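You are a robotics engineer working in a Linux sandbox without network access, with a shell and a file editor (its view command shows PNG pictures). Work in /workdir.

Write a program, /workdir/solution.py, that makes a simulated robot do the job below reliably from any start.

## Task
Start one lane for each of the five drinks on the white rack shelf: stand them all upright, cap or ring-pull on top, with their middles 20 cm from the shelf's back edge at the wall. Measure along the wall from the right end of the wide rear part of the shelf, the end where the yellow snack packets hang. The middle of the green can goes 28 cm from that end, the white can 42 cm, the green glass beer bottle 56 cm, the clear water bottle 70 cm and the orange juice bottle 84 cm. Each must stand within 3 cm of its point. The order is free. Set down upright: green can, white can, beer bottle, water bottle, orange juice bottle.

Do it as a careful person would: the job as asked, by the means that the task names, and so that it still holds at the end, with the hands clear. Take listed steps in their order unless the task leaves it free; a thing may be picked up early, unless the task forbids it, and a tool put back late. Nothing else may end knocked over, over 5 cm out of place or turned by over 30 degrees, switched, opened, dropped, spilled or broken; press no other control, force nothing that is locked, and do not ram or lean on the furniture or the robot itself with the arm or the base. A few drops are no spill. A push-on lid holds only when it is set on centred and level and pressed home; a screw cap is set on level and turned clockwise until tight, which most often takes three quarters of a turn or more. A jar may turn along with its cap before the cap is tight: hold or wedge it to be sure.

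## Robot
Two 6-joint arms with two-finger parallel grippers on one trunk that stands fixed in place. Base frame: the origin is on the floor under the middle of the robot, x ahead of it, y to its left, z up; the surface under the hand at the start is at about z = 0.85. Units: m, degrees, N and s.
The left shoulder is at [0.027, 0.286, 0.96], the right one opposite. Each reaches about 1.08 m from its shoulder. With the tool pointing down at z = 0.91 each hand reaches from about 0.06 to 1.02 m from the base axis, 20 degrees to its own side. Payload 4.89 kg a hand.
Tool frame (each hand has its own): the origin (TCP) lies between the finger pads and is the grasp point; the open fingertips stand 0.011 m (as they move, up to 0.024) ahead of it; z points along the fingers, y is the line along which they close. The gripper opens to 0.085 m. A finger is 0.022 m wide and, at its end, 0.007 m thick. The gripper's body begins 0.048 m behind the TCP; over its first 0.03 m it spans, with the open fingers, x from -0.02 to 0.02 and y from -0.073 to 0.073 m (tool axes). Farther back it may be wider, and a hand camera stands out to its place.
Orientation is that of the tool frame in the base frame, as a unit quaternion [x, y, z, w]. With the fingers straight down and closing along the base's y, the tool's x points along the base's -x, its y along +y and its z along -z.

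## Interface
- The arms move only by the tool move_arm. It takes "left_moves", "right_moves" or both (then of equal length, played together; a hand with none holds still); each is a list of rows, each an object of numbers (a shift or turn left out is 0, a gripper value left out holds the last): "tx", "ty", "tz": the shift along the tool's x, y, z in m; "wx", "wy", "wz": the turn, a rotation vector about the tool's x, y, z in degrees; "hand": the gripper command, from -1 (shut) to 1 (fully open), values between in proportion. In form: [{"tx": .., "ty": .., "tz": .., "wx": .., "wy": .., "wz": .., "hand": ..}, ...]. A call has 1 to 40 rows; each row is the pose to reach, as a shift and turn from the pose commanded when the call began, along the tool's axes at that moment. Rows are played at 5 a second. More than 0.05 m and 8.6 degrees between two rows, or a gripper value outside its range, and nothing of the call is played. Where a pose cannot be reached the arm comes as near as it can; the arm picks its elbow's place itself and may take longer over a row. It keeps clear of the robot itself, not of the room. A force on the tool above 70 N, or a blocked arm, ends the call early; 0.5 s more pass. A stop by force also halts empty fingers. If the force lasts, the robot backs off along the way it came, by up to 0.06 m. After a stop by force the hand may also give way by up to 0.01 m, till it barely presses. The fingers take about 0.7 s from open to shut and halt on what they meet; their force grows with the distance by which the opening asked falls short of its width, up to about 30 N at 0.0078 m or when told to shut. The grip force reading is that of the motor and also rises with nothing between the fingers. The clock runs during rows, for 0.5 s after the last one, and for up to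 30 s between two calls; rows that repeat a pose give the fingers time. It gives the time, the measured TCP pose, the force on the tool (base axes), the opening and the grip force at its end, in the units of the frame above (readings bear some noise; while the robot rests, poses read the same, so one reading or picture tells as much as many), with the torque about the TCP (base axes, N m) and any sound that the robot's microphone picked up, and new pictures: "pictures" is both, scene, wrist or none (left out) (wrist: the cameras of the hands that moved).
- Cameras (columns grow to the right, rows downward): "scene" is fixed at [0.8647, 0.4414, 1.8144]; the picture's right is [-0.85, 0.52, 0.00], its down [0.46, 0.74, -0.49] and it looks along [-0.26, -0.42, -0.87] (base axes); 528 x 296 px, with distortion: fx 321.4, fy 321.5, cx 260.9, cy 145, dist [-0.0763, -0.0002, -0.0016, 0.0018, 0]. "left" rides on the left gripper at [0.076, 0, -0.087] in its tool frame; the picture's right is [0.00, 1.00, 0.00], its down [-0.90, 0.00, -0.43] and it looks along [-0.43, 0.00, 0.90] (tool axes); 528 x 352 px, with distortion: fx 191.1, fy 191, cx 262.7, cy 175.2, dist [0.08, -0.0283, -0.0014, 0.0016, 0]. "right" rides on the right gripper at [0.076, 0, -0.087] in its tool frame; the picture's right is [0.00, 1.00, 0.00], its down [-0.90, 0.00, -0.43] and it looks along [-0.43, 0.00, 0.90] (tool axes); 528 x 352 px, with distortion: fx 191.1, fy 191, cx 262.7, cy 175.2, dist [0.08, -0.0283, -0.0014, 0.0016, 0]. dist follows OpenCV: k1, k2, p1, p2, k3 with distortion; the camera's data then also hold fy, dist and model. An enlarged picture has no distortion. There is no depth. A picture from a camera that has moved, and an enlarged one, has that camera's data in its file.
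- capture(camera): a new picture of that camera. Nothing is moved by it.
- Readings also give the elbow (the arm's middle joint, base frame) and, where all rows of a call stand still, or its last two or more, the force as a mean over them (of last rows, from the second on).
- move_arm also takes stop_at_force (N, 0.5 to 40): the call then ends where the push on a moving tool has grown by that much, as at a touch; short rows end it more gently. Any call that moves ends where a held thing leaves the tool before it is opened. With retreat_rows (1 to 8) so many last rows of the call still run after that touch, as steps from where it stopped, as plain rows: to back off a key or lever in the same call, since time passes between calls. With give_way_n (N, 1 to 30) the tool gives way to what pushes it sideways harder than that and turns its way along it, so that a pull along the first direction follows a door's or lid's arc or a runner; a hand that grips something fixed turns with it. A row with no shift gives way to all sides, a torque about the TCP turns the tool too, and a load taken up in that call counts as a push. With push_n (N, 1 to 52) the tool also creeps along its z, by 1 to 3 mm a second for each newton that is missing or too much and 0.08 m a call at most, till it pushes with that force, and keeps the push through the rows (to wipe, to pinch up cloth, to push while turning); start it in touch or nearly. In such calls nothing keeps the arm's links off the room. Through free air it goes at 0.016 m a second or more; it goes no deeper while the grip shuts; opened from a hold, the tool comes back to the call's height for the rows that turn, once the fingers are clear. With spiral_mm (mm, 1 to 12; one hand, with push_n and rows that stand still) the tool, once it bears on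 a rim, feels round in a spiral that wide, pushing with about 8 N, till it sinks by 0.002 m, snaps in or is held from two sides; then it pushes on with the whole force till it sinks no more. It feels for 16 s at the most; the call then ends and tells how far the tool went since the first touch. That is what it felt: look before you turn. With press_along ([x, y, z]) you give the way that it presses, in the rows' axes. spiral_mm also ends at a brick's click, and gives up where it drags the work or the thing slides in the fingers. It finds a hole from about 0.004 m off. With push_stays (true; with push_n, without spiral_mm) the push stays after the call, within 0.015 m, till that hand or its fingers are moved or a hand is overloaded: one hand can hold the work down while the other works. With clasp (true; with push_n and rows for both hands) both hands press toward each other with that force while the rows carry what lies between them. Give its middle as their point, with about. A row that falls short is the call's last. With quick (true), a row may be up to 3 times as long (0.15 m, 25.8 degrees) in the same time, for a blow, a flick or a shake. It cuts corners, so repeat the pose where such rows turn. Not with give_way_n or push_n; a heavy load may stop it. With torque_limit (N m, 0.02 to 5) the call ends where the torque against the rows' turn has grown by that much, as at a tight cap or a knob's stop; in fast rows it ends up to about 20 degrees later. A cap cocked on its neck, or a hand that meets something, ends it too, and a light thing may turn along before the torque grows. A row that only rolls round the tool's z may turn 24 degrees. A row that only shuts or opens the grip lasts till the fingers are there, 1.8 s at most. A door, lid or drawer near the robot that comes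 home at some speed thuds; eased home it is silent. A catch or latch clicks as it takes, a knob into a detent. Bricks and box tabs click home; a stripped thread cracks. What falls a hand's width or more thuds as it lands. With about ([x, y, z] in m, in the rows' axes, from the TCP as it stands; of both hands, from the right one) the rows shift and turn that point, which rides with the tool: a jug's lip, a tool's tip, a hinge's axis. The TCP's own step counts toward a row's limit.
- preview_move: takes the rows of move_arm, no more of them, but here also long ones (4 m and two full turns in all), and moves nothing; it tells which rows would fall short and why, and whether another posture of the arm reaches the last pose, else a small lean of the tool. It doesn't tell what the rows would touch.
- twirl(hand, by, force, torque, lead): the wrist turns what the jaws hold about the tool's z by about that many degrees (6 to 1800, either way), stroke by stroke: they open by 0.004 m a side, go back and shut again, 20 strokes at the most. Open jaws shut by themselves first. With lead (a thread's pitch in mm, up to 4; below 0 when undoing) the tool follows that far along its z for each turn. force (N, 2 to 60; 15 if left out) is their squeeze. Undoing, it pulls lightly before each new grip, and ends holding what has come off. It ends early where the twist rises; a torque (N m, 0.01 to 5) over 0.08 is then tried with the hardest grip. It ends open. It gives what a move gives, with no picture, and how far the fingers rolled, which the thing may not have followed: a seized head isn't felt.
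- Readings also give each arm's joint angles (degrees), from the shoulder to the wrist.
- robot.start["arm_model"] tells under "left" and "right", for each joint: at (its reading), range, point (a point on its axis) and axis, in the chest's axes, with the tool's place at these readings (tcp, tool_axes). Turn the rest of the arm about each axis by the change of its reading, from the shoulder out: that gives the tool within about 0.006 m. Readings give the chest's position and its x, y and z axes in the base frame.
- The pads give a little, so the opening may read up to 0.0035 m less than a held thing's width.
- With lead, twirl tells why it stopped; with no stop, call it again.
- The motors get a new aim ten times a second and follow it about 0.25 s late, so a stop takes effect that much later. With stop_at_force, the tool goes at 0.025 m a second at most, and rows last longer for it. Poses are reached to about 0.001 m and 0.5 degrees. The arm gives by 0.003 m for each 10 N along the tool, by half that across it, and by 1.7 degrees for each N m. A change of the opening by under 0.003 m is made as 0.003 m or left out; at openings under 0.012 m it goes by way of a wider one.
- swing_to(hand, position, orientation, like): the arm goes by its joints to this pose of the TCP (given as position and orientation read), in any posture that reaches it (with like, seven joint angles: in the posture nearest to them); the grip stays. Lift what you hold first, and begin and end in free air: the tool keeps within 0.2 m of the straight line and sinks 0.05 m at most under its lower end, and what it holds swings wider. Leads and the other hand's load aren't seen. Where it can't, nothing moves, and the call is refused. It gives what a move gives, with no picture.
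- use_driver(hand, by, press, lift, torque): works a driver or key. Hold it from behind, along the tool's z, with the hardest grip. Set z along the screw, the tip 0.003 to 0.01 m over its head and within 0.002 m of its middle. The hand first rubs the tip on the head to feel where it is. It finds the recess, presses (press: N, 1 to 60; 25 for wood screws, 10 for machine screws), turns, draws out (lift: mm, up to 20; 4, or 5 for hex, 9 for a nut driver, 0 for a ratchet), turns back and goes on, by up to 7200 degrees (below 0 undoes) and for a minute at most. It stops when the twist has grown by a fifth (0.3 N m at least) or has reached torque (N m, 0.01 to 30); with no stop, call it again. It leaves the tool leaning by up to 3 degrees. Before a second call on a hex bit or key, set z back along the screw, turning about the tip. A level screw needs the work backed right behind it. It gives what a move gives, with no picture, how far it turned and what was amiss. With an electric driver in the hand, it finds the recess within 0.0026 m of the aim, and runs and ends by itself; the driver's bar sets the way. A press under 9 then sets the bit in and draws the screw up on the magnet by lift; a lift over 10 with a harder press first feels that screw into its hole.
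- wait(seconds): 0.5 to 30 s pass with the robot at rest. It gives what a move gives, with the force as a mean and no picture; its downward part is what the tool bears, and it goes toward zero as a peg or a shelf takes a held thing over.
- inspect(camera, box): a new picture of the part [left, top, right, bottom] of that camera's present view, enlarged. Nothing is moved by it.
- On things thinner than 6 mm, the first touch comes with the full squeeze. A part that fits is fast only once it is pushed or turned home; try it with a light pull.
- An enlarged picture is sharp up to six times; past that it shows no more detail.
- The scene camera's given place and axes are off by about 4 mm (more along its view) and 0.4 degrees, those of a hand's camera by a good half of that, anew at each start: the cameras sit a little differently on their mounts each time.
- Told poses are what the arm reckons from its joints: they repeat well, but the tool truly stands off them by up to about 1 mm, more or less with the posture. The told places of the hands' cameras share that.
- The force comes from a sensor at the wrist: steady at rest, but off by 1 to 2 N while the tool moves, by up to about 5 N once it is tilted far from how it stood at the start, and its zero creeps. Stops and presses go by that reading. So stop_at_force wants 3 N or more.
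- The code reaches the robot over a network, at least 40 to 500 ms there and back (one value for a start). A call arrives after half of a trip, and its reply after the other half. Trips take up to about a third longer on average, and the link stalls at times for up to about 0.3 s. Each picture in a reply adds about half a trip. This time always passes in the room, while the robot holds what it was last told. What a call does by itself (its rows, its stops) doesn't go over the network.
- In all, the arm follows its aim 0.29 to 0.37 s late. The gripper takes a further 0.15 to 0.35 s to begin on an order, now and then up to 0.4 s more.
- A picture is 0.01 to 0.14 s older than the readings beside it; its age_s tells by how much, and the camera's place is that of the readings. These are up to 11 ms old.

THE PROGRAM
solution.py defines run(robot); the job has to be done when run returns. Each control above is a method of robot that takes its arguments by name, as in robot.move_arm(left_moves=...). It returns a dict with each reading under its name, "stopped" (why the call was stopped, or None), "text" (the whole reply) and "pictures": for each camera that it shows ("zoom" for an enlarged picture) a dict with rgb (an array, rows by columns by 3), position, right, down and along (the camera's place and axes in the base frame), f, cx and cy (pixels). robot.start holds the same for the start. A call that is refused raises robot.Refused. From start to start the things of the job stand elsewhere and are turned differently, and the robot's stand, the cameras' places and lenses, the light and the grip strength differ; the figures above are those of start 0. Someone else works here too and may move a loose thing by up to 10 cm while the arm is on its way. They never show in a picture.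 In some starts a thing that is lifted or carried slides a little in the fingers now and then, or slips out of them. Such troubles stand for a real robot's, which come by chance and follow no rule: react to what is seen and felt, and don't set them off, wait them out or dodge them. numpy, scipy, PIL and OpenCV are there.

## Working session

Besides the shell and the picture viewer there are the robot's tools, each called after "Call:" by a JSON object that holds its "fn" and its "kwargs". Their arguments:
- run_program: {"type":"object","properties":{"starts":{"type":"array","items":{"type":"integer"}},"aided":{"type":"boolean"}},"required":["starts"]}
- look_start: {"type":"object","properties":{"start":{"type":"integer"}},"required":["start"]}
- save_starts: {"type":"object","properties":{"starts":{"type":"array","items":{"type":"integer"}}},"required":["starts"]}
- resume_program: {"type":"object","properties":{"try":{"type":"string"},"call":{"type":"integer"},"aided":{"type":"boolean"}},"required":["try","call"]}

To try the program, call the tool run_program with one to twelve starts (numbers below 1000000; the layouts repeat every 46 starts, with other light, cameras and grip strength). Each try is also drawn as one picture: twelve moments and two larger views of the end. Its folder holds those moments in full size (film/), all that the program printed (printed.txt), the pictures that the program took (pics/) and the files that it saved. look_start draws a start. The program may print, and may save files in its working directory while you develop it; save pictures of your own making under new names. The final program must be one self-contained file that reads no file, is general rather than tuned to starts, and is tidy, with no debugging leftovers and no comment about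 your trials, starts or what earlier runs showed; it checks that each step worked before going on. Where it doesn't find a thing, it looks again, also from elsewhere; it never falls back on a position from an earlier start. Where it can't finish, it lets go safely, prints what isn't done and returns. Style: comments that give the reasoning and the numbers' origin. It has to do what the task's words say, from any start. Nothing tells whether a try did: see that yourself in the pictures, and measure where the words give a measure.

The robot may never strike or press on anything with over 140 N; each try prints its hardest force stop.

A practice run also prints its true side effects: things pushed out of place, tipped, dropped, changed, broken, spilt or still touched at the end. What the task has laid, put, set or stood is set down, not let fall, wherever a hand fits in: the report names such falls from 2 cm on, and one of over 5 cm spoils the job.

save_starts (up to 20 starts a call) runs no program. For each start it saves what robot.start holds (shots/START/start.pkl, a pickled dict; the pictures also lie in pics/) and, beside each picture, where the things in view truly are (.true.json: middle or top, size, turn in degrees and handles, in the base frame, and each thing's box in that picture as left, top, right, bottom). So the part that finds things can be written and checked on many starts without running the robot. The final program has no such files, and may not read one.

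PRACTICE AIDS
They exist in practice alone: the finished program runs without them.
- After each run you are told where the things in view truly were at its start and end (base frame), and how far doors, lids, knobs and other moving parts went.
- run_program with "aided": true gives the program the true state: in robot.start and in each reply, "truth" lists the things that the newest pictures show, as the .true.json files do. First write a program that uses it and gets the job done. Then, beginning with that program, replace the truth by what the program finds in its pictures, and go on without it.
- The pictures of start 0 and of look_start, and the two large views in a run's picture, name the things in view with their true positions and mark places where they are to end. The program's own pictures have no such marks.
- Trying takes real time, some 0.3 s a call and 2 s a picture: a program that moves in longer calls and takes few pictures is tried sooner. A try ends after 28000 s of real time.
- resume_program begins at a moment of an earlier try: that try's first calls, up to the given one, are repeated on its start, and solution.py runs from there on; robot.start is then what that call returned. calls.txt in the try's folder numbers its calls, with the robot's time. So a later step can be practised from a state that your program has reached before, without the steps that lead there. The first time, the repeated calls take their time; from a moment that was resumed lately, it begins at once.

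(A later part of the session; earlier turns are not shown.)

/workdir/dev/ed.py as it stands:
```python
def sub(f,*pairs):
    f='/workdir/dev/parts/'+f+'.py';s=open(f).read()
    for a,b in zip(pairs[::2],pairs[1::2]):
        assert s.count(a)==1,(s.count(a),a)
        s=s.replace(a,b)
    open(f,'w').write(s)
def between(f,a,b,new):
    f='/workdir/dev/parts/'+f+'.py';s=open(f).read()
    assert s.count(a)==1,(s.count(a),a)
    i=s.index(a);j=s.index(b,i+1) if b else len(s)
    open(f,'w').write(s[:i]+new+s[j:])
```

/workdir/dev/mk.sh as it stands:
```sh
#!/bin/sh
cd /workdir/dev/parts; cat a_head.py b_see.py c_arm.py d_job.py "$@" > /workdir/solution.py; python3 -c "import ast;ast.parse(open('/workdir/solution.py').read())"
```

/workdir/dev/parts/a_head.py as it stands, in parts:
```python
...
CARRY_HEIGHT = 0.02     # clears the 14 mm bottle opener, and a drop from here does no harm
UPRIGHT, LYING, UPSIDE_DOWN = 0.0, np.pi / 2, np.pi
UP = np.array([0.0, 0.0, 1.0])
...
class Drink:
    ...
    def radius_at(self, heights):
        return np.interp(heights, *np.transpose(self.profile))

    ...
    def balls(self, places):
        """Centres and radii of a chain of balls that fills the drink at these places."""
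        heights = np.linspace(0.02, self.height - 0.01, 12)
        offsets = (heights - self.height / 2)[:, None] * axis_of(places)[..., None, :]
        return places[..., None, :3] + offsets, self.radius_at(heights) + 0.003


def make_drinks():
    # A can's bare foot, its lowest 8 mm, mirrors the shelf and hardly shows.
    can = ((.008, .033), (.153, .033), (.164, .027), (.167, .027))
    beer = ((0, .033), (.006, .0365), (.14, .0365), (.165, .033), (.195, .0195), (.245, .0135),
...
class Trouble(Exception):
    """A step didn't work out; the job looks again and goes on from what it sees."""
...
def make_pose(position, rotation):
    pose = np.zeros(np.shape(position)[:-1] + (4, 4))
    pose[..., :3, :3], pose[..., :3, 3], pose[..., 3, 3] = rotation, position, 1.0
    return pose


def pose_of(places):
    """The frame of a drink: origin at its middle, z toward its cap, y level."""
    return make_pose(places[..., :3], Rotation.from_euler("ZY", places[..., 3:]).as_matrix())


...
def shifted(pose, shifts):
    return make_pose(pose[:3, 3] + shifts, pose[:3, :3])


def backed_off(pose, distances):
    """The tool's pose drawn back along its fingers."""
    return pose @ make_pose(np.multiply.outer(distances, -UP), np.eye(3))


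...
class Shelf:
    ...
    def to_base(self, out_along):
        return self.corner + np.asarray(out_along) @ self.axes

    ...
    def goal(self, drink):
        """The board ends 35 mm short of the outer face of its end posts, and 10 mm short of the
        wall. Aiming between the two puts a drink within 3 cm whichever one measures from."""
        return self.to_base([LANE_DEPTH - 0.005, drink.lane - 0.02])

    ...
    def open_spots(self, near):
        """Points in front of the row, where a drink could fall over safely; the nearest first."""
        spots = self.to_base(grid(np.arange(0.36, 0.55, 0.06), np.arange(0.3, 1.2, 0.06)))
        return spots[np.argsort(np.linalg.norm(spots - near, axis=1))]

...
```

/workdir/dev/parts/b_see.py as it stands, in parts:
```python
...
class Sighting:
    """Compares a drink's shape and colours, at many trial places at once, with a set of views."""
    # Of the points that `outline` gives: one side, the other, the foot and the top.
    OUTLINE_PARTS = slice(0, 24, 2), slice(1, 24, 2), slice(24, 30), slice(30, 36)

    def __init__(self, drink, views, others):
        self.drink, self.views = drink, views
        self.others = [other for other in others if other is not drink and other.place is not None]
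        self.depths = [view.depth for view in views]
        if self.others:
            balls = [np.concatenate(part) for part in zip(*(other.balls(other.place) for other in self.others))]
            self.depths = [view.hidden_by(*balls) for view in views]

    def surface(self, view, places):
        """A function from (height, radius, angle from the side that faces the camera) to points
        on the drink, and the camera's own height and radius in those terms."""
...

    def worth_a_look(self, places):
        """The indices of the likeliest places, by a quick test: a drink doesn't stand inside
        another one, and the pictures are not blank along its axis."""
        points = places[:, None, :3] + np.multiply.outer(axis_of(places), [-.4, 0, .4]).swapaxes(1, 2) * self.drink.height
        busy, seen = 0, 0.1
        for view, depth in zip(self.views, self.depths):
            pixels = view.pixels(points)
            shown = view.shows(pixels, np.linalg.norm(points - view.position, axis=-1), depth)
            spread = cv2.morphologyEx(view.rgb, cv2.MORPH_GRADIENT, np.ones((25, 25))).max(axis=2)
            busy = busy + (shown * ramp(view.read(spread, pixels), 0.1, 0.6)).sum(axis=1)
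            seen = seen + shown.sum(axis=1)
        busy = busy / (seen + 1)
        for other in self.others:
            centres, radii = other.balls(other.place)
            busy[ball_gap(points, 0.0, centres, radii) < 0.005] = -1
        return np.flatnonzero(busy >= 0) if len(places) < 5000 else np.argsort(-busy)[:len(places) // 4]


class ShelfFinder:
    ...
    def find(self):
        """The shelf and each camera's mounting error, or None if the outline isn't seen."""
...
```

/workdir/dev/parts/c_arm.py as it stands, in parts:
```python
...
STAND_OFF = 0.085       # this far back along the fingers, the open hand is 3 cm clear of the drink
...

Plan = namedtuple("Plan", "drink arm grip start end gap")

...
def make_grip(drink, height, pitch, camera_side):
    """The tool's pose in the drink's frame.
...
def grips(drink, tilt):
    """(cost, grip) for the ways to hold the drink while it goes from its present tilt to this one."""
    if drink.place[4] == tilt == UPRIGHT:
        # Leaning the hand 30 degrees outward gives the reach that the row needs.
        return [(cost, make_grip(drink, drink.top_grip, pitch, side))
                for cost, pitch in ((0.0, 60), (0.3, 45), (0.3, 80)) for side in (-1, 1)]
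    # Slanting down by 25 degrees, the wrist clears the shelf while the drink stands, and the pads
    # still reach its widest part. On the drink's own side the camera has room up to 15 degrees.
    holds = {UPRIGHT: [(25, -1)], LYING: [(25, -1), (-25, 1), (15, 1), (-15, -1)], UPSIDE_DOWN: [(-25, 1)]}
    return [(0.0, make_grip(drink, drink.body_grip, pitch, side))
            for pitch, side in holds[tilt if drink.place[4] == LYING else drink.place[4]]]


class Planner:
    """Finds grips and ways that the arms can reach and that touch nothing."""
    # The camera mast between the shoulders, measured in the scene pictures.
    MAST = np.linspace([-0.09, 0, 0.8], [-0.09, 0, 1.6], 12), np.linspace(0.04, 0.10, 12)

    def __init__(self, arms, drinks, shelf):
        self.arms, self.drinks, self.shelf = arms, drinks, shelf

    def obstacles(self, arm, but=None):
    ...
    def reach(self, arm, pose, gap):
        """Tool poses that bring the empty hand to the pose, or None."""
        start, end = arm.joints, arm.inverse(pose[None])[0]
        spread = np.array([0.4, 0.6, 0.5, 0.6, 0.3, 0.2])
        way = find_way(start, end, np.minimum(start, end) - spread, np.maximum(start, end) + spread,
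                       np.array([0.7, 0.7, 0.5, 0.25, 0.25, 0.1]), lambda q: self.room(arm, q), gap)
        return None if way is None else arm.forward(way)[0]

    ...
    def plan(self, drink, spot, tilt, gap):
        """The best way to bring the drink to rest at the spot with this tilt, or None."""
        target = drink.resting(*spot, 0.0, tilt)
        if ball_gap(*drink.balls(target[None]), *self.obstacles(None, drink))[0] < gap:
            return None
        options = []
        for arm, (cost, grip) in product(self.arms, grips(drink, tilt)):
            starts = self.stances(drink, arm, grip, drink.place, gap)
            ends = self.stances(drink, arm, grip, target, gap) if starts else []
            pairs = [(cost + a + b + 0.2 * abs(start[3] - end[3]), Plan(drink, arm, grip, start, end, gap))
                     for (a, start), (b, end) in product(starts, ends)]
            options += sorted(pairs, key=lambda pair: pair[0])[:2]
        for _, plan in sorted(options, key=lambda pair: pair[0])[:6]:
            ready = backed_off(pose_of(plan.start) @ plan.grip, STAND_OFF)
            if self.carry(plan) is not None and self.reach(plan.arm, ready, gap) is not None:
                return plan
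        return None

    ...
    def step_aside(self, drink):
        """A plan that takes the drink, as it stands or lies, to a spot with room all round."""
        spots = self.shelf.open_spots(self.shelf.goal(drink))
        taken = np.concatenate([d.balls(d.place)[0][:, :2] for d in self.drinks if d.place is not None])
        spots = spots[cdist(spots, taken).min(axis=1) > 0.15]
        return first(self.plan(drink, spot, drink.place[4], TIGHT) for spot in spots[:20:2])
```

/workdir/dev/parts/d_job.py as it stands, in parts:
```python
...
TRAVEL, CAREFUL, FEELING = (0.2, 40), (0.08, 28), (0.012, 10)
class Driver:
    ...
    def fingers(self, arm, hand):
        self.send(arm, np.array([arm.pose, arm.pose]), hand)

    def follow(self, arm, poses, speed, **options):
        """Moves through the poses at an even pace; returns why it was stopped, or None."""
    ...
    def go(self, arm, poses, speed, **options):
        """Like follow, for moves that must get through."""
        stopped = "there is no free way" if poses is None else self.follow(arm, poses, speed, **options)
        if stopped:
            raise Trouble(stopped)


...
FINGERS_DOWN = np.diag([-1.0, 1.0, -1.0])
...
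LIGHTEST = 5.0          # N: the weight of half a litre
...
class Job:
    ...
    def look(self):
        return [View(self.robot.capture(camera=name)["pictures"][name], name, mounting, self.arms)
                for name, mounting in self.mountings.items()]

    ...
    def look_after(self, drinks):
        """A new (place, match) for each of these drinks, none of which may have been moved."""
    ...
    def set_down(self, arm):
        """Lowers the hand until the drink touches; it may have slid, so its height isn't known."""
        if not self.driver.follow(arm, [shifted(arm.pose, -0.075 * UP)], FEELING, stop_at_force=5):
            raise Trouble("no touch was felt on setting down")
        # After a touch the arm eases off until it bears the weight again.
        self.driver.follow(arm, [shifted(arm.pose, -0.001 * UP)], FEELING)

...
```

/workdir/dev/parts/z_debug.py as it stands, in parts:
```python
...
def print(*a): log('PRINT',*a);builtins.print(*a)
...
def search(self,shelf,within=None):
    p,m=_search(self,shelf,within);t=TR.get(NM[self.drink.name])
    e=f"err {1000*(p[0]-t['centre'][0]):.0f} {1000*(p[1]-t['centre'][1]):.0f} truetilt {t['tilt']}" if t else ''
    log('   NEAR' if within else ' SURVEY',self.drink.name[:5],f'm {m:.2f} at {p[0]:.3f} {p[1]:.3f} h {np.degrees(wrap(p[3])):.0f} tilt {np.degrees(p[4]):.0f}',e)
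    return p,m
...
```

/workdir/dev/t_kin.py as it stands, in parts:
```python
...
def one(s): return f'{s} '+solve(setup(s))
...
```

```bash
cd /workdir/dev && cat parts/d_job.py; cat parts/z_debug.py
```

```text
# ---------------------------------------------------------------- moving

# Speeds as (m/s, degrees/s). The last is slow enough for a touch to stay under about 25 N,
# although the arm stops a third of a second late.
TRAVEL, CAREFUL, FEELING = (0.2, 40), (0.08, 28), (0.012, 10)


class Driver:
    """Turns lists of poses into calls to the robot, and checks that the hand arrives."""

    def __init__(self, robot, arms):
        self.robot, self.arms = robot, arms

    def send(self, arm, poses, hand=None, **options):
        """One call of move_arm; returns why it was stopped, or None."""
        steps = np.linalg.inv(arm.pose) @ poses
        numbers = np.c_[steps[:, :3, 3], Rotation.from_matrix(steps[:, :3, :3]).as_rotvec(degrees=True)]
        rows = [dict(zip(("tx", "ty", "tz", "wx", "wy", "wz"), row)) for row in numbers.tolist()]
        if hand is not None:
            rows[0]["hand"] = hand
        try:
            reply = self.robot.move_arm(**{arm.name + "_moves": rows}, **options)
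        except self.robot.Refused as refusal:
            raise Trouble(f"a move was refused: {refusal}") from refusal
        for each in self.arms:
            each.read(reply)
        return reply["stopped"]

    def fingers(self, arm, hand):
        self.send(arm, np.array([arm.pose, arm.pose]), hand)

    def follow(self, arm, poses, speed, **options):
        """Moves through the poses at an even pace; returns why it was stopped, or None."""
        poses = np.concatenate([[arm.pose], poses])
        points, turns = poses[:, :3, 3], Rotation.from_matrix(poses[:, :3, :3])
        seconds = np.maximum(np.linalg.norm(np.diff(points, axis=0), axis=1) / speed[0],
                             np.degrees((turns[:-1].inv() * turns[1:]).magnitude()) / speed[1])
        rows = np.r_[0, np.cumsum(5 * seconds + 1e-6)]
        # A call holds 40 rows; five are kept for easing in and out and for settling.
        cuts = np.linspace(0, rows[-1], int(rows[-1] / 35) + 2)
        for begin, end in zip(cuts, cuts[1:]):
            count = np.arange(1, int(end - begin) + 5)
            pace = np.minimum(np.minimum(count, count[::-1]), 3)
            at = np.minimum(begin + (end - begin) * np.r_[np.cumsum(pace) / pace.sum(), 1], end)
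            part = make_pose(np.transpose([np.interp(at, rows, column) for column in points.T]),
                             Slerp(rows, turns)(at).as_matrix())
            stopped = self.send(arm, part, **options)
            if stopped:
                return stopped
            # Poses are normally reached to 1 mm.
            if np.linalg.norm(arm.pose[:3, 3] - part[-1, :3, 3]) > 0.006:
                return f"the {arm.name} hand fell short"
        return None

    def go(self, arm, poses, speed, **options):
        """Like follow, for moves that must get through."""
        stopped = "there is no free way" if poses is None else self.follow(arm, poses, speed, **options)
        if stopped:
            raise Trouble(stopped)


# ---------------------------------------------------------------- the job

# Where the hands look from, as x, y, z and a forward lean in degrees: over the row, over the
# front of the shelf, and drawn back, where one hand watches while the other works. All lie
# more than 15 cm above the tallest bottle.
LOOKOUTS = ({"left": (.66, .25, 1.30, 8), "right": (.66, -.20, 1.30, 8)},
            {"left": (.42, .32, 1.33, 0), "right": (.42, -.20, 1.33, 0)},
            {"left": (.38, .36, 1.40, 16), "right": (.38, -.28, 1.40, 16)})
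# After a setback they look from elsewhere: shifted to the left, and turned by so many degrees.
ELSEWHERE = ((0.0, 0), (0.09, 20), (0.04, -20))
FINGERS_DOWN = np.diag([-1.0, 1.0, -1.0])
FOUND = 0.4             # a drink in plain view matches 0.5 to 0.7, chance likenesses up to 0.35
LIGHTEST = 5.0          # N: the weight of half a litre
SHUT = 0.01             # no drink is this thin anywhere
MOST_MOVES = 30         # ten do the job even if all five drinks lie


class Job:
    def __init__(self, robot):
        self.robot = robot
        self.arms = [Arm(name, robot.start) for name in ("left", "right")]
        self.driver = Driver(robot, self.arms)
        self.drinks = make_drinks()
        self.mountings = {arm.name: np.zeros(6) for arm in self.arms}
        self.shelf = self.planner = None
        self.set_aside = {}
        self.setbacks = 0

    def setback(self, why):
        print(f"Looking again: {why}.")
        self.setbacks += 1

    def look(self):
        return [View(self.robot.capture(camera=name)["pictures"][name], name, mounting, self.arms)
                for name, mounting in self.mountings.items()]

    def look_around(self):
        shift, turn = ELSEWHERE[self.setbacks % len(ELSEWHERE)]
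        views = []
        for lookout in LOOKOUTS:
            # The lower hand has just been at work, and may be where the other one is going.
            for arm in sorted(self.arms, key=lambda arm: arm.pose[2, 3]):
                x, y, z, lean = lookout[arm.name]
                facing = Rotation.from_euler("ZY", [turn, -lean], degrees=True).as_matrix()
                pose = make_pose([x, y + shift, z], facing @ FINGERS_DOWN)
                if self.planner:
                    way = self.planner.reach(arm, pose, ROOMY)
                else:
                    way = [shifted(arm.pose, max(1.28 - arm.pose[2, 3], 0) * UP), pose]
                self.driver.go(arm, way, TRAVEL)
            views += self.look()
        return views

    def find_shelf(self, views):
        found = ShelfFinder(views).find()
        if found is None:
            raise Trouble("the shelf's outline wasn't found")
        self.shelf, self.mountings = found
        self.planner = Planner(self.arms, self.drinks, self.shelf)
        for view in views:
            view.position, view.axes = askew(view.position, view.axes, self.mountings[view.camera])

    def survey(self):
        """Finds all the drinks anew. One that stays hidden may show once others are moved."""
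        for _ in ELSEWHERE:
            views = self.look_around()
            if self.shelf is None:
                self.find_shelf(views)
            for drink in self.drinks:
                place, match = Sighting(drink, views, self.drinks).search(self.shelf)
                drink.place = place if match >= FOUND else None
            missing = [drink.name for drink in self.drinks if drink.place is None]
            if not missing:
                return
            self.setback("no sight of the " + " or the ".join(missing))

    def look_after(self, drinks):
        """A new (place, match) for each of these drinks, none of which may have been moved."""
        views, sightings = self.look(), {}
        for drink in drinks:
            # Someone may have shifted it by 10 cm; sight alone errs by up to 2 cm from afar.
            place, match = Sighting(drink, views, self.drinks).search(self.shelf, within=0.13)
            apart = np.linalg.norm(drink.balls(place)[0] - drink.balls(drink.place)[0], axis=1).max()
            if match >= FOUND and apart > 0.025:
                drink.place = place
                raise Trouble(f"the {drink.name} has been moved")
            sightings[drink] = place, match
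        return sightings

    def aim(self, plan):
        """Brings the open hand round the drink, aiming anew from close by; returns the way on."""
        drink, arm = plan.drink, plan.arm
        ready = backed_off(pose_of(plan.start) @ plan.grip, STAND_OFF)
        self.driver.go(arm, self.planner.reach(arm, ready, plan.gap), TRAVEL)
        place, match = self.look_after([each for each in self.drinks if each.place is not None])[drink]
        if match < FOUND:
            raise Trouble(f"the {drink.name} isn't in front of the hand")
        # A standing drink is round, so its heading is the planner's choice.
        place[3] = plan.start[3] + (wrap(place[3] - plan.start[3]) if place[4] == LYING else 0)
        drink.place = place
        way = self.planner.carry(plan._replace(start=place, gap=plan.gap - 0.004))
        if way is None:
            raise Trouble(f"there is no free way for the {drink.name}")
        approach = backed_off(pose_of(place) @ plan.grip, np.array([STAND_OFF, 0]))
        self.driver.go(arm, approach, CAREFUL, stop_at_force=8)
        self.look_after([drink])
        return way

    def pick_up(self, arm, drink, grip):
        unladen = arm.load
        self.driver.fingers(arm, -1)
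        # The pads may also cover a cap's rim, or meet the flat sides of the square bottle.
        if abs(arm.width - 2 * drink.radius_at(drink.height / 2 + grip[2, 3])) > 0.01:
            raise Trouble(f"the fingers closed to {arm.width:.3f} m, which isn't the {drink.name}")
        self.driver.follow(arm, [shifted(arm.pose, CARRY_HEIGHT * UP)], CAREFUL)
        if arm.load - unladen < LIGHTEST / 2:
            raise Trouble(f"the {drink.name} didn't come up with the hand")

    def carry(self, arm, drink, way, turning):
        """Takes the drink along the way, feeling for its weight all the time.

        One that slips may stay between the pads with its foot on the shelf, and would be dragged
        over. The force stop catches that during a call, but not between two calls; so the way is
        done in hops of about 3 cm, too short a drag to tip any of the drinks.
        """
        load, width = arm.load, arm.width
        for begin in range(0, len(way) - 1, 3):
            stopped = self.driver.follow(arm, way[begin + 1:begin + 4], CAREFUL, stop_at_force=0.75 * LIGHTEST)
            lighter = load - arm.load > LIGHTEST / 2
            if width - arm.width > 0.005 and lighter:
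                raise Trouble(f"the {drink.name} slipped out of the fingers")
            if stopped or lighter:
                if turning:
                    # Half turned it would fall; back where it came from it can be laid down.
                    self.driver.follow(arm, way[begin::-1], CAREFUL, stop_at_force=15)
                elif not stopped:
                    self.driver.follow(arm, way[begin:begin + 1], CAREFUL, stop_at_force=15)
                self.set_down(arm)
                raise Trouble(f"the {drink.name} slid in the fingers or touched something")
            if turning:
                load = arm.load     # the sensor's zero wanders as the hand tilts

    def set_down(self, arm):
        """Lowers the hand until the drink touches; it may have slid, so its height isn't known."""
        if not self.driver.follow(arm, [shifted(arm.pose, -0.075 * UP)], FEELING, stop_at_force=5):
            raise Trouble("no touch was felt on setting down")
        # After a touch the arm eases off until it bears the weight again.
        self.driver.follow(arm, [shifted(arm.pose, -0.001 * UP)], FEELING)

    def let_go(self, arm, drink):
        if arm.width > SHUT:
            self.driver.fingers(arm, 1)
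        # Back along the fingers, which sweeps no new room, then up; each as far as it is free.
        for direction in (-arm.pose[:3, 2], UP):
            poses = shifted(arm.pose, np.linspace(0, STAND_OFF, 10)[:, None] * direction)
            rooms = np.minimum.accumulate(self.planner.room(arm, arm.inverse(poses), drink))
            self.driver.follow(arm, poses[rooms >= min(rooms[0], 0)], CAREFUL)
        # Fingers that shut on nothing open only now, lest they push over what stands beside them.
        if arm.width <= SHUT:
            self.driver.fingers(arm, 1)

    def choose(self):
        """The next move. If no drink can get on, one makes room; if need be a neighbour from the
        row, which then goes back last. Each does so only once, or this could go on for ever."""
        found = [drink for drink in self.drinks if drink.place is not None]
        astray = [drink for drink in found if not self.shelf.in_lane(drink)]
        waiting = [drink for drink in astray if self.set_aside.get(drink) != "from the row"]
        plan = self.planner.step_forward(waiting)
        if plan:
            return plan
        # The open hand spans 15 cm; drinks more than 20 cm apart don't hinder each other.
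        neighbours = [drink for drink in found if drink not in astray
                      and any(np.linalg.norm(drink.place[:2] - other.place[:2]) < 0.2 for other in waiting)]
        for drink in waiting + neighbours:
            plan = drink not in self.set_aside and self.planner.step_aside(drink)
            if plan:
                self.set_aside[drink] = "from the row" if drink in neighbours else "on its way"
                return plan
        plan = self.planner.step_forward([drink for drink in astray if drink not in waiting])
        if not plan:
            raise Trouble("none of the remaining drinks can be moved")
        return plan

    def move(self, plan):
        drink, arm = plan.drink, plan.arm
        try:
            way = self.aim(plan)
            self.pick_up(arm, drink, plan.grip)
            self.carry(arm, drink, way, turning=plan.start[4] != plan.end[4])
            self.set_down(arm)
            drink.place = plan.end
        except Trouble:
            # The others go first, so that one hard case can't hold up the rest.
            self.drinks.sort(key=lambda each: each is drink)
            self.set_aside.clear()
            raise
        finally:
            self.let_go(arm, drink)

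    def undone(self):
        return [drink.name for drink in self.drinks if not (self.shelf and self.shelf.in_lane(drink))]

    def run(self):
        moves = fruitless = 0
        while fruitless < len(ELSEWHERE):
            try:
                fruitless += 1
                self.survey()
                if not self.undone() or moves == MOST_MOVES:
                    break
                plan = self.choose()
                moves, fruitless = moves + 1, 0
                self.move(plan)
            except Trouble as trouble:
                self.setback(trouble)
        if self.undone():
            print("Not done. Not upright in its lane: " + ", ".join(self.undone()) + ".")
        else:
            print("All five drinks stand upright at the heads of their lanes.")


def run(robot):
    Job(robot).run()


# ---- development only
import json,builtins,time
def log(*a):
    with open('log.txt','a') as f: builtins.print(*a,file=f)
def print(*a): log('PRINT',*a);builtins.print(*a)
NM={'orange juice bottle':'orange juice bottle','water bottle':'water bottle','beer bottle':'beer bottle','white can':'wheat beer can','green can':'lager can'}
TR={}
class Rec:
    def __init__(s,r): s.r=r;s.n=0;s.start=r.start;s.Refused=r.Refused
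    def __getattr__(s,k):
        def f(**a):
            s.n+=1;o=getattr(s.r,k)(**a)
            for t in o.get('truth') or []: TR[t['name']]=t
            if k=='move_arm':
                h='left' if 'left_moves' in a else 'right'
                if o['stopped'] or o[h+'_grip_width']<.083 and a.get('stop_at_force',0)!=3.75: log('  ',s.n,'t',o['time_s'],h,o[h+'_position'],'w',o[h+'_grip_width'],'F',o[h+'_force'],(o['stopped'] or '')[:80])
            with open('rec.jsonl','a') as g: g.write(json.dumps(dict(n=s.n,call=k,cam=a.get('camera'),**{k:v for k,v in o.items() if k not in('pictures','text')}))+'\n')
            return o
        return f
_search=Sighting.search
def search(self,shelf,within=None):
    p,m=_search(self,shelf,within);t=TR.get(NM[self.drink.name])
    e=f"err {1000*(p[0]-t['centre'][0]):.0f} {1000*(p[1]-t['centre'][1]):.0f} truetilt {t['tilt']}" if t else ''
    log('   NEAR' if within else ' SURVEY',self.drink.name[:5],f'm {m:.2f} at {p[0]:.3f} {p[1]:.3f} h {np.degrees(wrap(p[3])):.0f} tilt {np.degrees(p[4]):.0f}',e)
    return p,m
Sighting.search=search
_move=Job.move
def move(self,p):
    log('MOVE',self.robot.n,p.drink.name,p.arm.name,'pitch',np.degrees(np.arcsin(-p.grip[2,2])).round(),'gap',p.gap,p.start.round(3),p.end.round(3),'cpu',round(time.process_time()))
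    _move(self,p)
Job.move=move
def run(robot):
    j=Job(Rec(robot));j.run()
    t=TR.get('white rack worktop')
    if t: log('SHELF',(1000*(j.shelf.to_base([[.2,.28],[.2,.84]])-(np.array(t['top'][:2])+[.39,-.775]+[[-.2,.28],[-.2,.84]]))).ravel().round(1))
```

```bash
cd /workdir/dev && sed -n 95,112p parts/b_see.py; cat t_fall.py; cat t_rand.py; cat t_kin.py; ls /workdir/runs
```

```text
        rims = self.pixels(centres + radii[:, None] * (np.cos(angles) * across
                                                       + np.sin(angles) * unit(np.cross(rays, across))))
        depth = np.full_like(self.depth, 9.0)
        for i in np.argsort(-distances):
            rim = rims[:, i][rims[:, i, 0] > -9999]
            if len(rim) > 2:
                cv2.fillConvexPoly(depth, np.int32(rim.round()), distances[i])
        return np.minimum(depth, self.depth)

    def shows(self, pixels, distances, depth):
        inside = ((pixels > 1) & (pixels < np.array(depth.shape[::-1]) - 2)).all(axis=-1)
        return inside & (self.read(depth, pixels.round()) > distances)

    def trust(self, places):
        """This view's weight among others: a camera's error grows with the distance."""
        return np.clip(0.5 / np.linalg.norm(places[..., :3] - self.position, axis=-1), 0.5, 3)

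    def edge(self, points, normals, reach, depth):
from t_kin import *
def one(s):
    rng=np.random.default_rng(s);j=setup(s%20);k=rng.integers(5)
    for d in j.drinks[:k]: d.place=d.resting(*j.shelf.goal(d),0,0.)
    d=j.drinks[k];a=d.place[:2].copy()
    for o in j.drinks[k+1:]:
        if ball_gap(*o.balls(o.place[None]),*j.planner.obstacles(None,o))[0]<0.02: return f'{s} skip'
    while 1:
        f=min(rng.uniform(0,1.4),1);h=rng.uniform(-np.pi,np.pi)
        p=a+(j.shelf.goal(d)-a)*f+rng.uniform(.03,.15)*np.array([np.cos(h),np.sin(h)])+rng.normal(0,.03,2)
        d.place=d.resting(*p,h,LYING);c,r=d.balls(d.place[None])
        if ball_gap(c,r,*j.planner.obstacles(None,d))[0]>-0.005 and (j.shelf.rack_distance(c)-r).min()>-.005 and j.shelf.inset(d.place)>.03: break
    head=f'{s} {d.name[:5]} {j.shelf.measure(d.place).round(2)} {np.degrees(h):.0f}: '
    return head+solve(j)
for o in Pool(2).imap(one,range(80)):
    print(o.split('|')[0][:60],o.count('|')+1,o[o.find('STUCK'):][:150] if 'STUCK' in o else '',flush=True)
from t_kin import *
def one(s):
    rng=np.random.default_rng(s);j=setup(s%20)
    for d in j.drinks[:3]: d.place=None
    for d in j.drinks[:3]:
        while 1:
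            d.place=d.resting(*j.shelf.to_base([rng.uniform(.12,.74),rng.uniform(.35,1.05)]),0,0.)
            if ball_gap(*d.balls(d.place[None]),*j.planner.obstacles(None,d))[0]>0.005: break
    d=j.drinks[rng.integers(5)];a=d.place.copy()
    while 1:
        h=rng.uniform(0,7);d.place=a+np.r_[rng.uniform(.05,.1)*np.array([np.cos(h),np.sin(h)]),0,rng.uniform(-.7,.7),0];c,r=d.balls(d.place[None])
        if ball_gap(c,r,*j.planner.obstacles(None,d))[0]>0.005 and (j.shelf.rack_distance(c)-r).min()>.005 and j.shelf.inset(d.place)>.04: break
    return f'{s} {d.name[:5]} {j.shelf.measure(d.place).round(2)} {np.degrees(d.place[3]):.0f}: '+solve(j)
for o in Pool(2).imap(one,range(200)):
    print(o.split('|')[0][:60],o.count('|')+1,o[o.find('STUCK'):][:250] if 'STUCK' in o else '',flush=True)
from data import *
import time,sys
from multiprocessing import Pool
exec(''.join(open(f'parts/{n}.py').read() for n in('a_head','b_see','c_arm','d_job')))
class R: pass
def setup(s):
    st,T,c=load(s);r=R();r.start=st;j=Job(r)
    for a in j.arms:
        x,y,z,l=LOOKOUTS[-1][a.name]
        a.joints=a.inverse(make_pose([x,y,z],Rotation.from_euler('Y',-l,degrees=True).as_matrix()@FINGERS_DOWN)[None])[0]
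    j.shelf=Shelf(c[0],c[1],0);j.planner=Planner(j.arms,j.drinks,j.shelf)
    for d in j.drinks:
        t=T[NAMES[d.name]];d.place=d.resting(*t['centre'][:2],np.radians(128),LYING*(t['tilt']>45))
    return j
def solve(j):
    t0=time.time();out=[]
    while j.undone() and len(out)<30:
        try: p=j.choose()
        except Trouble: out.append('STUCK '+str([(d.name,j.shelf.measure(d.place).round(2),np.degrees(d.place[3:]).round()) for d in j.drinks if d.name in j.undone()]));break
        w=j.planner.carry(p);L=np.linalg.norm(np.diff(w[:,:2,3],axis=0),axis=1).sum()-np.linalg.norm(p.start[:2]-p.end[:2])
        out.append(f'{p.drink.name[:2]} {p.arm.name[0]}{"" if p.gap==ROOMY else " TIGHT"} a{np.degrees(np.arcsin(-p.grip[2,2])):.0f} {np.degrees(p.start[3]):.0f}>{np.degrees(p.end[3]):.0f}'+(f' L+{L:.2f}' if L>.02 else '')+(f' d{np.linalg.norm(p.start[:2]-p.end[:2]):.2f}' if p.start[4] else ''))
        p.drink.place=p.end
    return f'{time.time()-t0:.1f} '+' | '.join(out)
def one(s): return f'{s} '+solve(setup(s))
if __name__=='__main__':
    for o in Pool(2).imap(one,range(20)): print(o)
002_start1
003_start1
004_start6
005_start0
006_start1
006_start12
006_start13
006_start14
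006_start2
006_start4
006_start6
006_start8
007_start10
007_start6
008_start0
008_start2
008_start3
008_start5
008_start7
008_start9
009_start0
010_start0
010_start12
010_start13
010_start15
010_start16
010_start17
010_start2
010_start3
```

```bash
cd /workdir/dev && cp -r parts parts_010 && cat > /tmp/e1.py <<'EOF'
import sys; sys.path.insert(0,'/workdir/dev')
from ed import *
# 1. a weaker match suffices at the known place
sub('a_head',
'''        return places[..., None, :3] + offsets, self.radius_at(heights) + 0.003
''','''        return places[..., None, :3] + offsets, self.radius_at(heights) + 0.003

    def moved_by(self, place):
        """The longest way that any part of the drink has to this place from its known one."""
        return np.linalg.norm(self.balls(place)[0] - self.balls(self.place)[0], axis=1).max()
''')
sub('b_see',
'''    def worth_a_look(self, places):''','''    def find(self, shelf, within=None):
        """The drink's place, or None if it isn't seen."""
        place, match = self.search(shelf, within)
        expected = self.drink.place is not None and self.drink.moved_by(place) < 0.01
        return place if match >= (self.CONFIRMED if expected else self.FOUND) else None

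    def worth_a_look(self, places):''',
'''slice(24, 30), slice(30, 36)
''','''slice(24, 30), slice(30, 36)
    # A drink in plain view matches 0.5 to 0.7, seen steeply or half hidden about 0.3. Chance
    # likenesses reach 0.35 somewhere on the shelf, but bare shelf in the expected place only 0.1.
    FOUND, CONFIRMED = 0.4, 0.25
''')
sub('d_job',
'''FOUND = 0.4             # a drink in plain view matches 0.5 to 0.7, chance likenesses up to 0.35
''','',
'''                place, match = Sighting(drink, views, self.drinks).search(self.shelf)
                drink.place = place if match >= FOUND else None
''','''                drink.place = Sighting(drink, views, self.drinks).find(self.shelf)
''',
'''                facing = Rotation.from_euler("ZY", [turn, -lean], degrees=True).as_matrix()
                pose = make_pose([x, y + shift, z], facing @ FINGERS_DOWN)
''','''                turned = Rotation.from_euler("ZY", [turn, -lean], degrees=True).as_matrix()
                pose = make_pose([x, y + shift, z], turned @ FINGERS_DOWN)
''',
'''            way = self.aim(plan)
            self.pick_up(arm, drink, plan.grip)
            self.carry(arm, drink, way, turning=plan.start[4] != plan.end[4])
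''','''            self.aim(plan)
            self.pick_up(plan)
            self.carry(plan)
''')
between('d_job','    def look_after(self, drinks):','    def set_down(self, arm):','''    def look_after(self, drinks):
        """Checks that none of these drinks has been moved; returns where each is seen, or None."""
        views, places = self.look(), {}
        for drink in drinks:
            # Someone may have shifted it by 10 cm; sight alone errs by up to 2 cm from afar.
            place = places[drink] = Sighting(drink, views, self.drinks).find(self.shelf, within=0.13)
            if place is not None and drink.moved_by(place) > 0.025:
                drink.place = place
                raise Trouble(f"the {drink.name} has been moved")
        return places

    def aim(self, plan):
        """Brings the open hand round the drink, aiming anew from close by."""
        drink, arm = plan.drink, plan.arm
        ready = backed_off(pose_of(plan.start) @ plan.grip, STAND_OFF)
        self.driver.go(arm, self.planner.reach(arm, ready, plan.gap), TRAVEL)
        place = self.look_after([each for each in self.drinks if each.place is not None])[drink]
        if place is None:
            raise Trouble(f"the {drink.name} isn't in front of the hand")
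        if place[4] != LYING:
            place[3] = plan.start[3]    # a standing drink is round: its heading is the planner's choice
        drink.place = place
        approach = backed_off(pose_of(place) @ plan.grip, np.array([STAND_OFF, 0]))
        self.driver.go(arm, approach, CAREFUL, stop_at_force=8)
        self.look_after([drink])

    def pick_up(self, plan):
        drink, arm = plan.drink, plan.arm
        unladen = arm.load
        self.driver.fingers(arm, -1)
        # The pads may also cover a cap's rim, or meet the flat sides of the square bottle.
        if abs(arm.width - 2 * drink.radius_at(drink.height / 2 + plan.grip[2, 3])) > 0.01:
            raise Trouble(f"the fingers closed to {arm.width:.3f} m, which isn't the {drink.name}")
        self.driver.follow(arm, [shifted(arm.pose, CARRY_HEIGHT * UP)], CAREFUL)
        if arm.load - unladen < LIGHTEST / 2:
            raise Trouble(f"the {drink.name} didn't come up with the hand")

    def carry(self, plan):
        """Takes the drink along the planned way, feeling for its weight all the time.

        One that slips may stay between the pads with its foot on the shelf, and would be dragged
        over. The force stop catches that during a call, but not between two calls; so the way is
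        done in hops of about 3 cm, too short a drag to tip any of the drinks.
        """
        drink, arm, way = plan.drink, plan.arm, plan.way
        turning = plan.start[4] != plan.end[4]
        load, width = arm.load, arm.width
        for begin in range(0, len(way) - 1, 3):
            hop = way[begin + 1:begin + 4]
            stopped = self.driver.follow(arm, hop, CAREFUL, stop_at_force=0.75 * LIGHTEST)
            if stopped and abs(load - arm.load) < LIGHTEST / 2:
                # A short slide gives only a jolt; something in the way stops the hand again.
                stopped = self.driver.follow(arm, hop[-1:], CAREFUL, stop_at_force=0.75 * LIGHTEST)
            lighter = load - arm.load > LIGHTEST / 2
            if width - arm.width > 0.005 and lighter:
                raise Trouble(f"the {drink.name} slipped out of the fingers")
            if stopped or lighter:
                if turning:
                    # Half turned it would fall; back where it came from it can be laid down.
                    self.driver.follow(arm, way[begin::-1], CAREFUL, stop_at_force=15)
                elif not stopped:
                    self.driver.follow(arm, way[begin:begin + 1], CAREFUL, stop_at_force=15)
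                self.set_down(arm)
                raise Trouble(f"the {drink.name} slid in the fingers or touched something")
            if turning:
                load = arm.load     # the sensor's zero wanders as the hand tilts

''')
# 3. the way is part of the plan
sub('c_arm',
'''Plan = namedtuple("Plan", "drink arm grip start end gap")''',
'''# The arm holds the drink with this grip from the start place to the end, the tool passing along `way`.
Plan = namedtuple("Plan", "drink arm grip start end gap way", defaults=[None])''',
'''            if self.carry(plan) is not None and self.reach(plan.arm, ready, gap) is not None:
                return plan
''','''            way = self.carry(plan)
            if way is not None and self.reach(plan.arm, ready, gap) is not None:
                return plan._replace(way=way)
''')
EOF
python3 /tmp/e1.py && ./mk.sh z_debug.py && export OMP_NUM_THREADS=1 && time python3 t_kin.py
```

```text
0 1.3 or l a60 -9>-0 | wa l a60 -27>5 | be r a60 20>20 L+0.12 | wh r a25 128>15 d0.03 | wh r a60 15>26 | gr r a25 128>5 L+0.06 d0.15 | gr r a60 5>1
1 0.9 or l a60 -3>-0 | wa l a80 -12>-11 | be l a60 -20>-20 | wh r a25 128>16 d0.03 | wh r a60 16>26 | gr r a25 128>5 L+0.06 d0.15 | gr r a60 5>1
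2 0.8 or l a60 1>-4 | wa l a60 -30>-14 | be r a60 20>17 L+0.05 | wh r a25 128>12 d0.03 | wh r a60 12>23 | gr r a25 128>0 L+0.04 d0.15 | gr r a60 0>-3
3 0.7 or l a60 13>-4 | be l a60 -16>-23 | wa l a60 -14>-14 | wh r a25 128>12 d0.03 | wh r a60 12>23 | gr r a25 128>0 L+0.04 d0.15 | gr r a60 0>-3
4 1.0 or l a80 19>-0 | wa r a60 60>29 | be l a60 -4>-20 L+0.03 | wh r a25 128>16 d0.03 | wh r a60 16>26 | gr r a25 128>5 L+0.06 d0.15 | gr r a60 5>1
5 0.8 or l a80 6>-0 | wa l a60 12>4 | be l a60 -24>-20 | wh r a25 128>16 d0.03 | wh r a60 16>26 | gr r a25 128>5 L+0.06 d0.15 | gr r a60 5>1
6 0.8 or l a80 36>4 | wa r a45 40>32 | be l a60 8>-17 L+0.02 | wh r a25 128>20 d0.03 | wh r a60 20>30 | gr r a25 128>10 L+0.06 d0.15 | gr r a60 10>5
7 0.7 or l a60 8>4 | be l a60 -7>-17 | wa l a60 40>8 | wh r a25 128>20 d0.03 | wh r a60 20>30 | gr r a25 128>10 L+0.06 d0.15 | gr r a60 10>5
8 0.7 or l a60 -19>-0 | be l a60 -14>-19 | wa l a60 16>5 | wh r a25 128>15 d0.03 | wh r a60 15>26 | gr r a25 128>5 L+0.06 d0.15 | gr r a60 5>1
9 0.8 or l a60 10>-4 | wa r a60 35>26 | be r a60 27>17 L+0.02 | wh r a25 128>12 d0.03 | wh r a60 12>23 | gr r a25 128>0 L+0.04 d0.15 | gr r a60 0>-3
10 0.8 or l a80 13>-0 | wa l a60 -22>-10 L+0.14 | be l a60 -16>-19 | wh r a25 128>15 d0.03 | wh r a60 15>26 | gr r a25 128>5 L+0.06 d0.15 | gr r a60 5>1
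11 0.7 or l a60 9>-0 | wa r a60 38>29 | be l a60 -0>-20 | wh r a25 128>16 d0.03 | wh r a60 16>26 | gr r a25 128>5 L+0.06 d0.15 | gr r a60 5>1
12 1.2 or l a60 -11>-0 L+0.18 | wa r a60 38>29 | be r a60 32>21 L+0.02 | wh r a25 128>16 d0.03 | wh r a60 16>26 | gr r a25 128>5 L+0.06 d0.15 | gr r a60 5>1
13 0.7 or l a60 -8>-26 | be l a60 -5>-16 | wa l a60 6>-6 | wh r a25 128>19 d0.03 | wh r a60 19>29 | gr r a25 128>9 L+0.06 d0.15 | gr r a60 9>4
14 0.8 or l a60 5>-0 | be r a60 26>21 | wa l a60 -45>-11 | wh r a25 128>16 d0.03 | wh r a60 16>26 | gr r a25 128>5 L+0.06 d0.15 | gr r a60 5>1
15 1.6 or l a60 -9>-0 | wa l a60 5>19 L+0.26 | be l a60 -10>-20 | wh r a25 128>16 d0.03 | wh r a60 16>26 | gr r a25 128>5 L+0.06 d0.15 | gr r a60 5>1
16 1.7 or l a60 7>-4 | wa l a60 -1>-14 L+0.03 | be l a60 -21>-23 | wh r a25 128>12 d0.03 | wh r a60 12>23 | gr r a25 128>0 L+0.04 d0.15 | gr r a60 0>-3
17 0.8 or l a80 3>-4 | wa r a60 38>26 | be l a60 -9>-23 L+0.02 | wh r a25 128>12 d0.03 | wh r a60 12>23 | gr r a25 128>0 L+0.04 d0.15 | gr r a60 0>-3
18 0.8 or l a60 -24>-0 | wa l a60 16>-11 | be l a60 -20>-20 | wh r a25 128>16 d0.03 | wh r a60 16>26 | gr r a25 128>5 L+0.06 d0.15 | gr r a60 5>1
19 0.9 or l a80 10>-15 | wa r a45 49>43 L+0.05 | be l a60 -5>-19 L+0.02 | wh r a25 128>15 d0.03 | wh r a60 15>26 | gr r a25 128>5 L+0.06 d0.15 | gr r a60 5>1
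real	0m10.041s
user	0m18.398s
sys	0m0.488s
```

```bash
cd /workdir/dev && cat > /tmp/e2.py <<'EOF'
import sys; sys.path.insert(0,'/workdir/dev')
from ed import *
between('c_arm','    # Slanting down by 25 degrees, the wrist','class Planner:','''    # Slanting down by 25 degrees, the wrist clears the shelf while the drink stands, and the pads
    # still reach its widest part; a steeper slant is for tight spots. On the drink's own side the
    # camera has room up to 15 degrees.
    holds = {UPRIGHT: [(0.0, 25, -1), (1.0, 40, -1)], UPSIDE_DOWN: [(0.0, -25, 1), (1.0, -40, 1)]}
    holds[LYING] = holds[UPRIGHT] + holds[UPSIDE_DOWN] + [(0.0, 15, 1), (0.0, -15, -1)]
    return [(cost, make_grip(drink, drink.body_grip, pitch, side))
            for cost, pitch, side in holds[tilt if drink.place[4] == LYING else drink.place[4]]]


''')
sub('c_arm','''        spots = self.shelf.open_spots(self.shelf.goal(drink))
''','''        spots = self.shelf.open_spots(self.shelf.to_base([0.5, drink.lane]))
''')
EOF
python3 /tmp/e2.py && ./mk.sh z_debug.py && export OMP_NUM_THREADS=1 && python3 - <<'EOF'
import numpy as np
for p in (15,25,40):
    for r in (.033,.0365,.04):
        print(p,r,round(r+.005-(0.048*np.cos(np.radians(p))-0.02*np.sin(np.radians(p))),4))
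EOF
time python3 t_kin.py | grep -c a40; timeout 280 python3 t_fall.py > /tmp/fall.txt; grep -c . /tmp/fall.txt; grep STUCK /tmp/fall.txt
```

```text
15 0.033 -0.0032
15 0.0365 0.0003
15 0.04 0.0038
25 0.033 0.0029
25 0.0365 0.0064
25 0.04 0.0099
40 0.033 0.0141
40 0.0365 0.0176
40 0.04 0.0211
0
80
26 green [0.33 0.14] -156: 0.3 STUCK [('green can', array([0 1 STUCK [('green can', array([0.33, 0.14]), array([-156.,   90.]))]
68 beer  [0.11 0.66] 62: 2.5 wh r a25 128>15 d0.03  9 STUCK [('beer bottle', array([0.11, 0.66]), array([62., 90.]))]
70 white [0.09 0.22] -64: 0.9 gr r a25 128>5 L+0.06 d0.15  3 STUCK [('white can', array([0.09, 0.22]), array([-64.,  90.])), ('green can', array([0.54, 0.3 ]), array([6., 0.]))]
real	0m10.219s
user	0m19.155s
sys	0m0.474s
```

```bash
cd /workdir/dev && export OMP_NUM_THREADS=1 && timeout 560 python3 t_rand.py > /tmp/rand.txt; grep -c . /tmp/rand.txt; grep STUCK /tmp/rand.txt
```

```text
200
109 green [0.37 0.14] 168: 1.0 or l a60 8>-4  6 STUCK [('green can', array([0.37, 0.14]), array([168.,  90.]))]
193 green [0.23 0.1 ] 148: 1.4 wa l a80 -3>-6  6 STUCK [('green can', array([0.23, 0.1 ]), array([148.,  90.]))]
```

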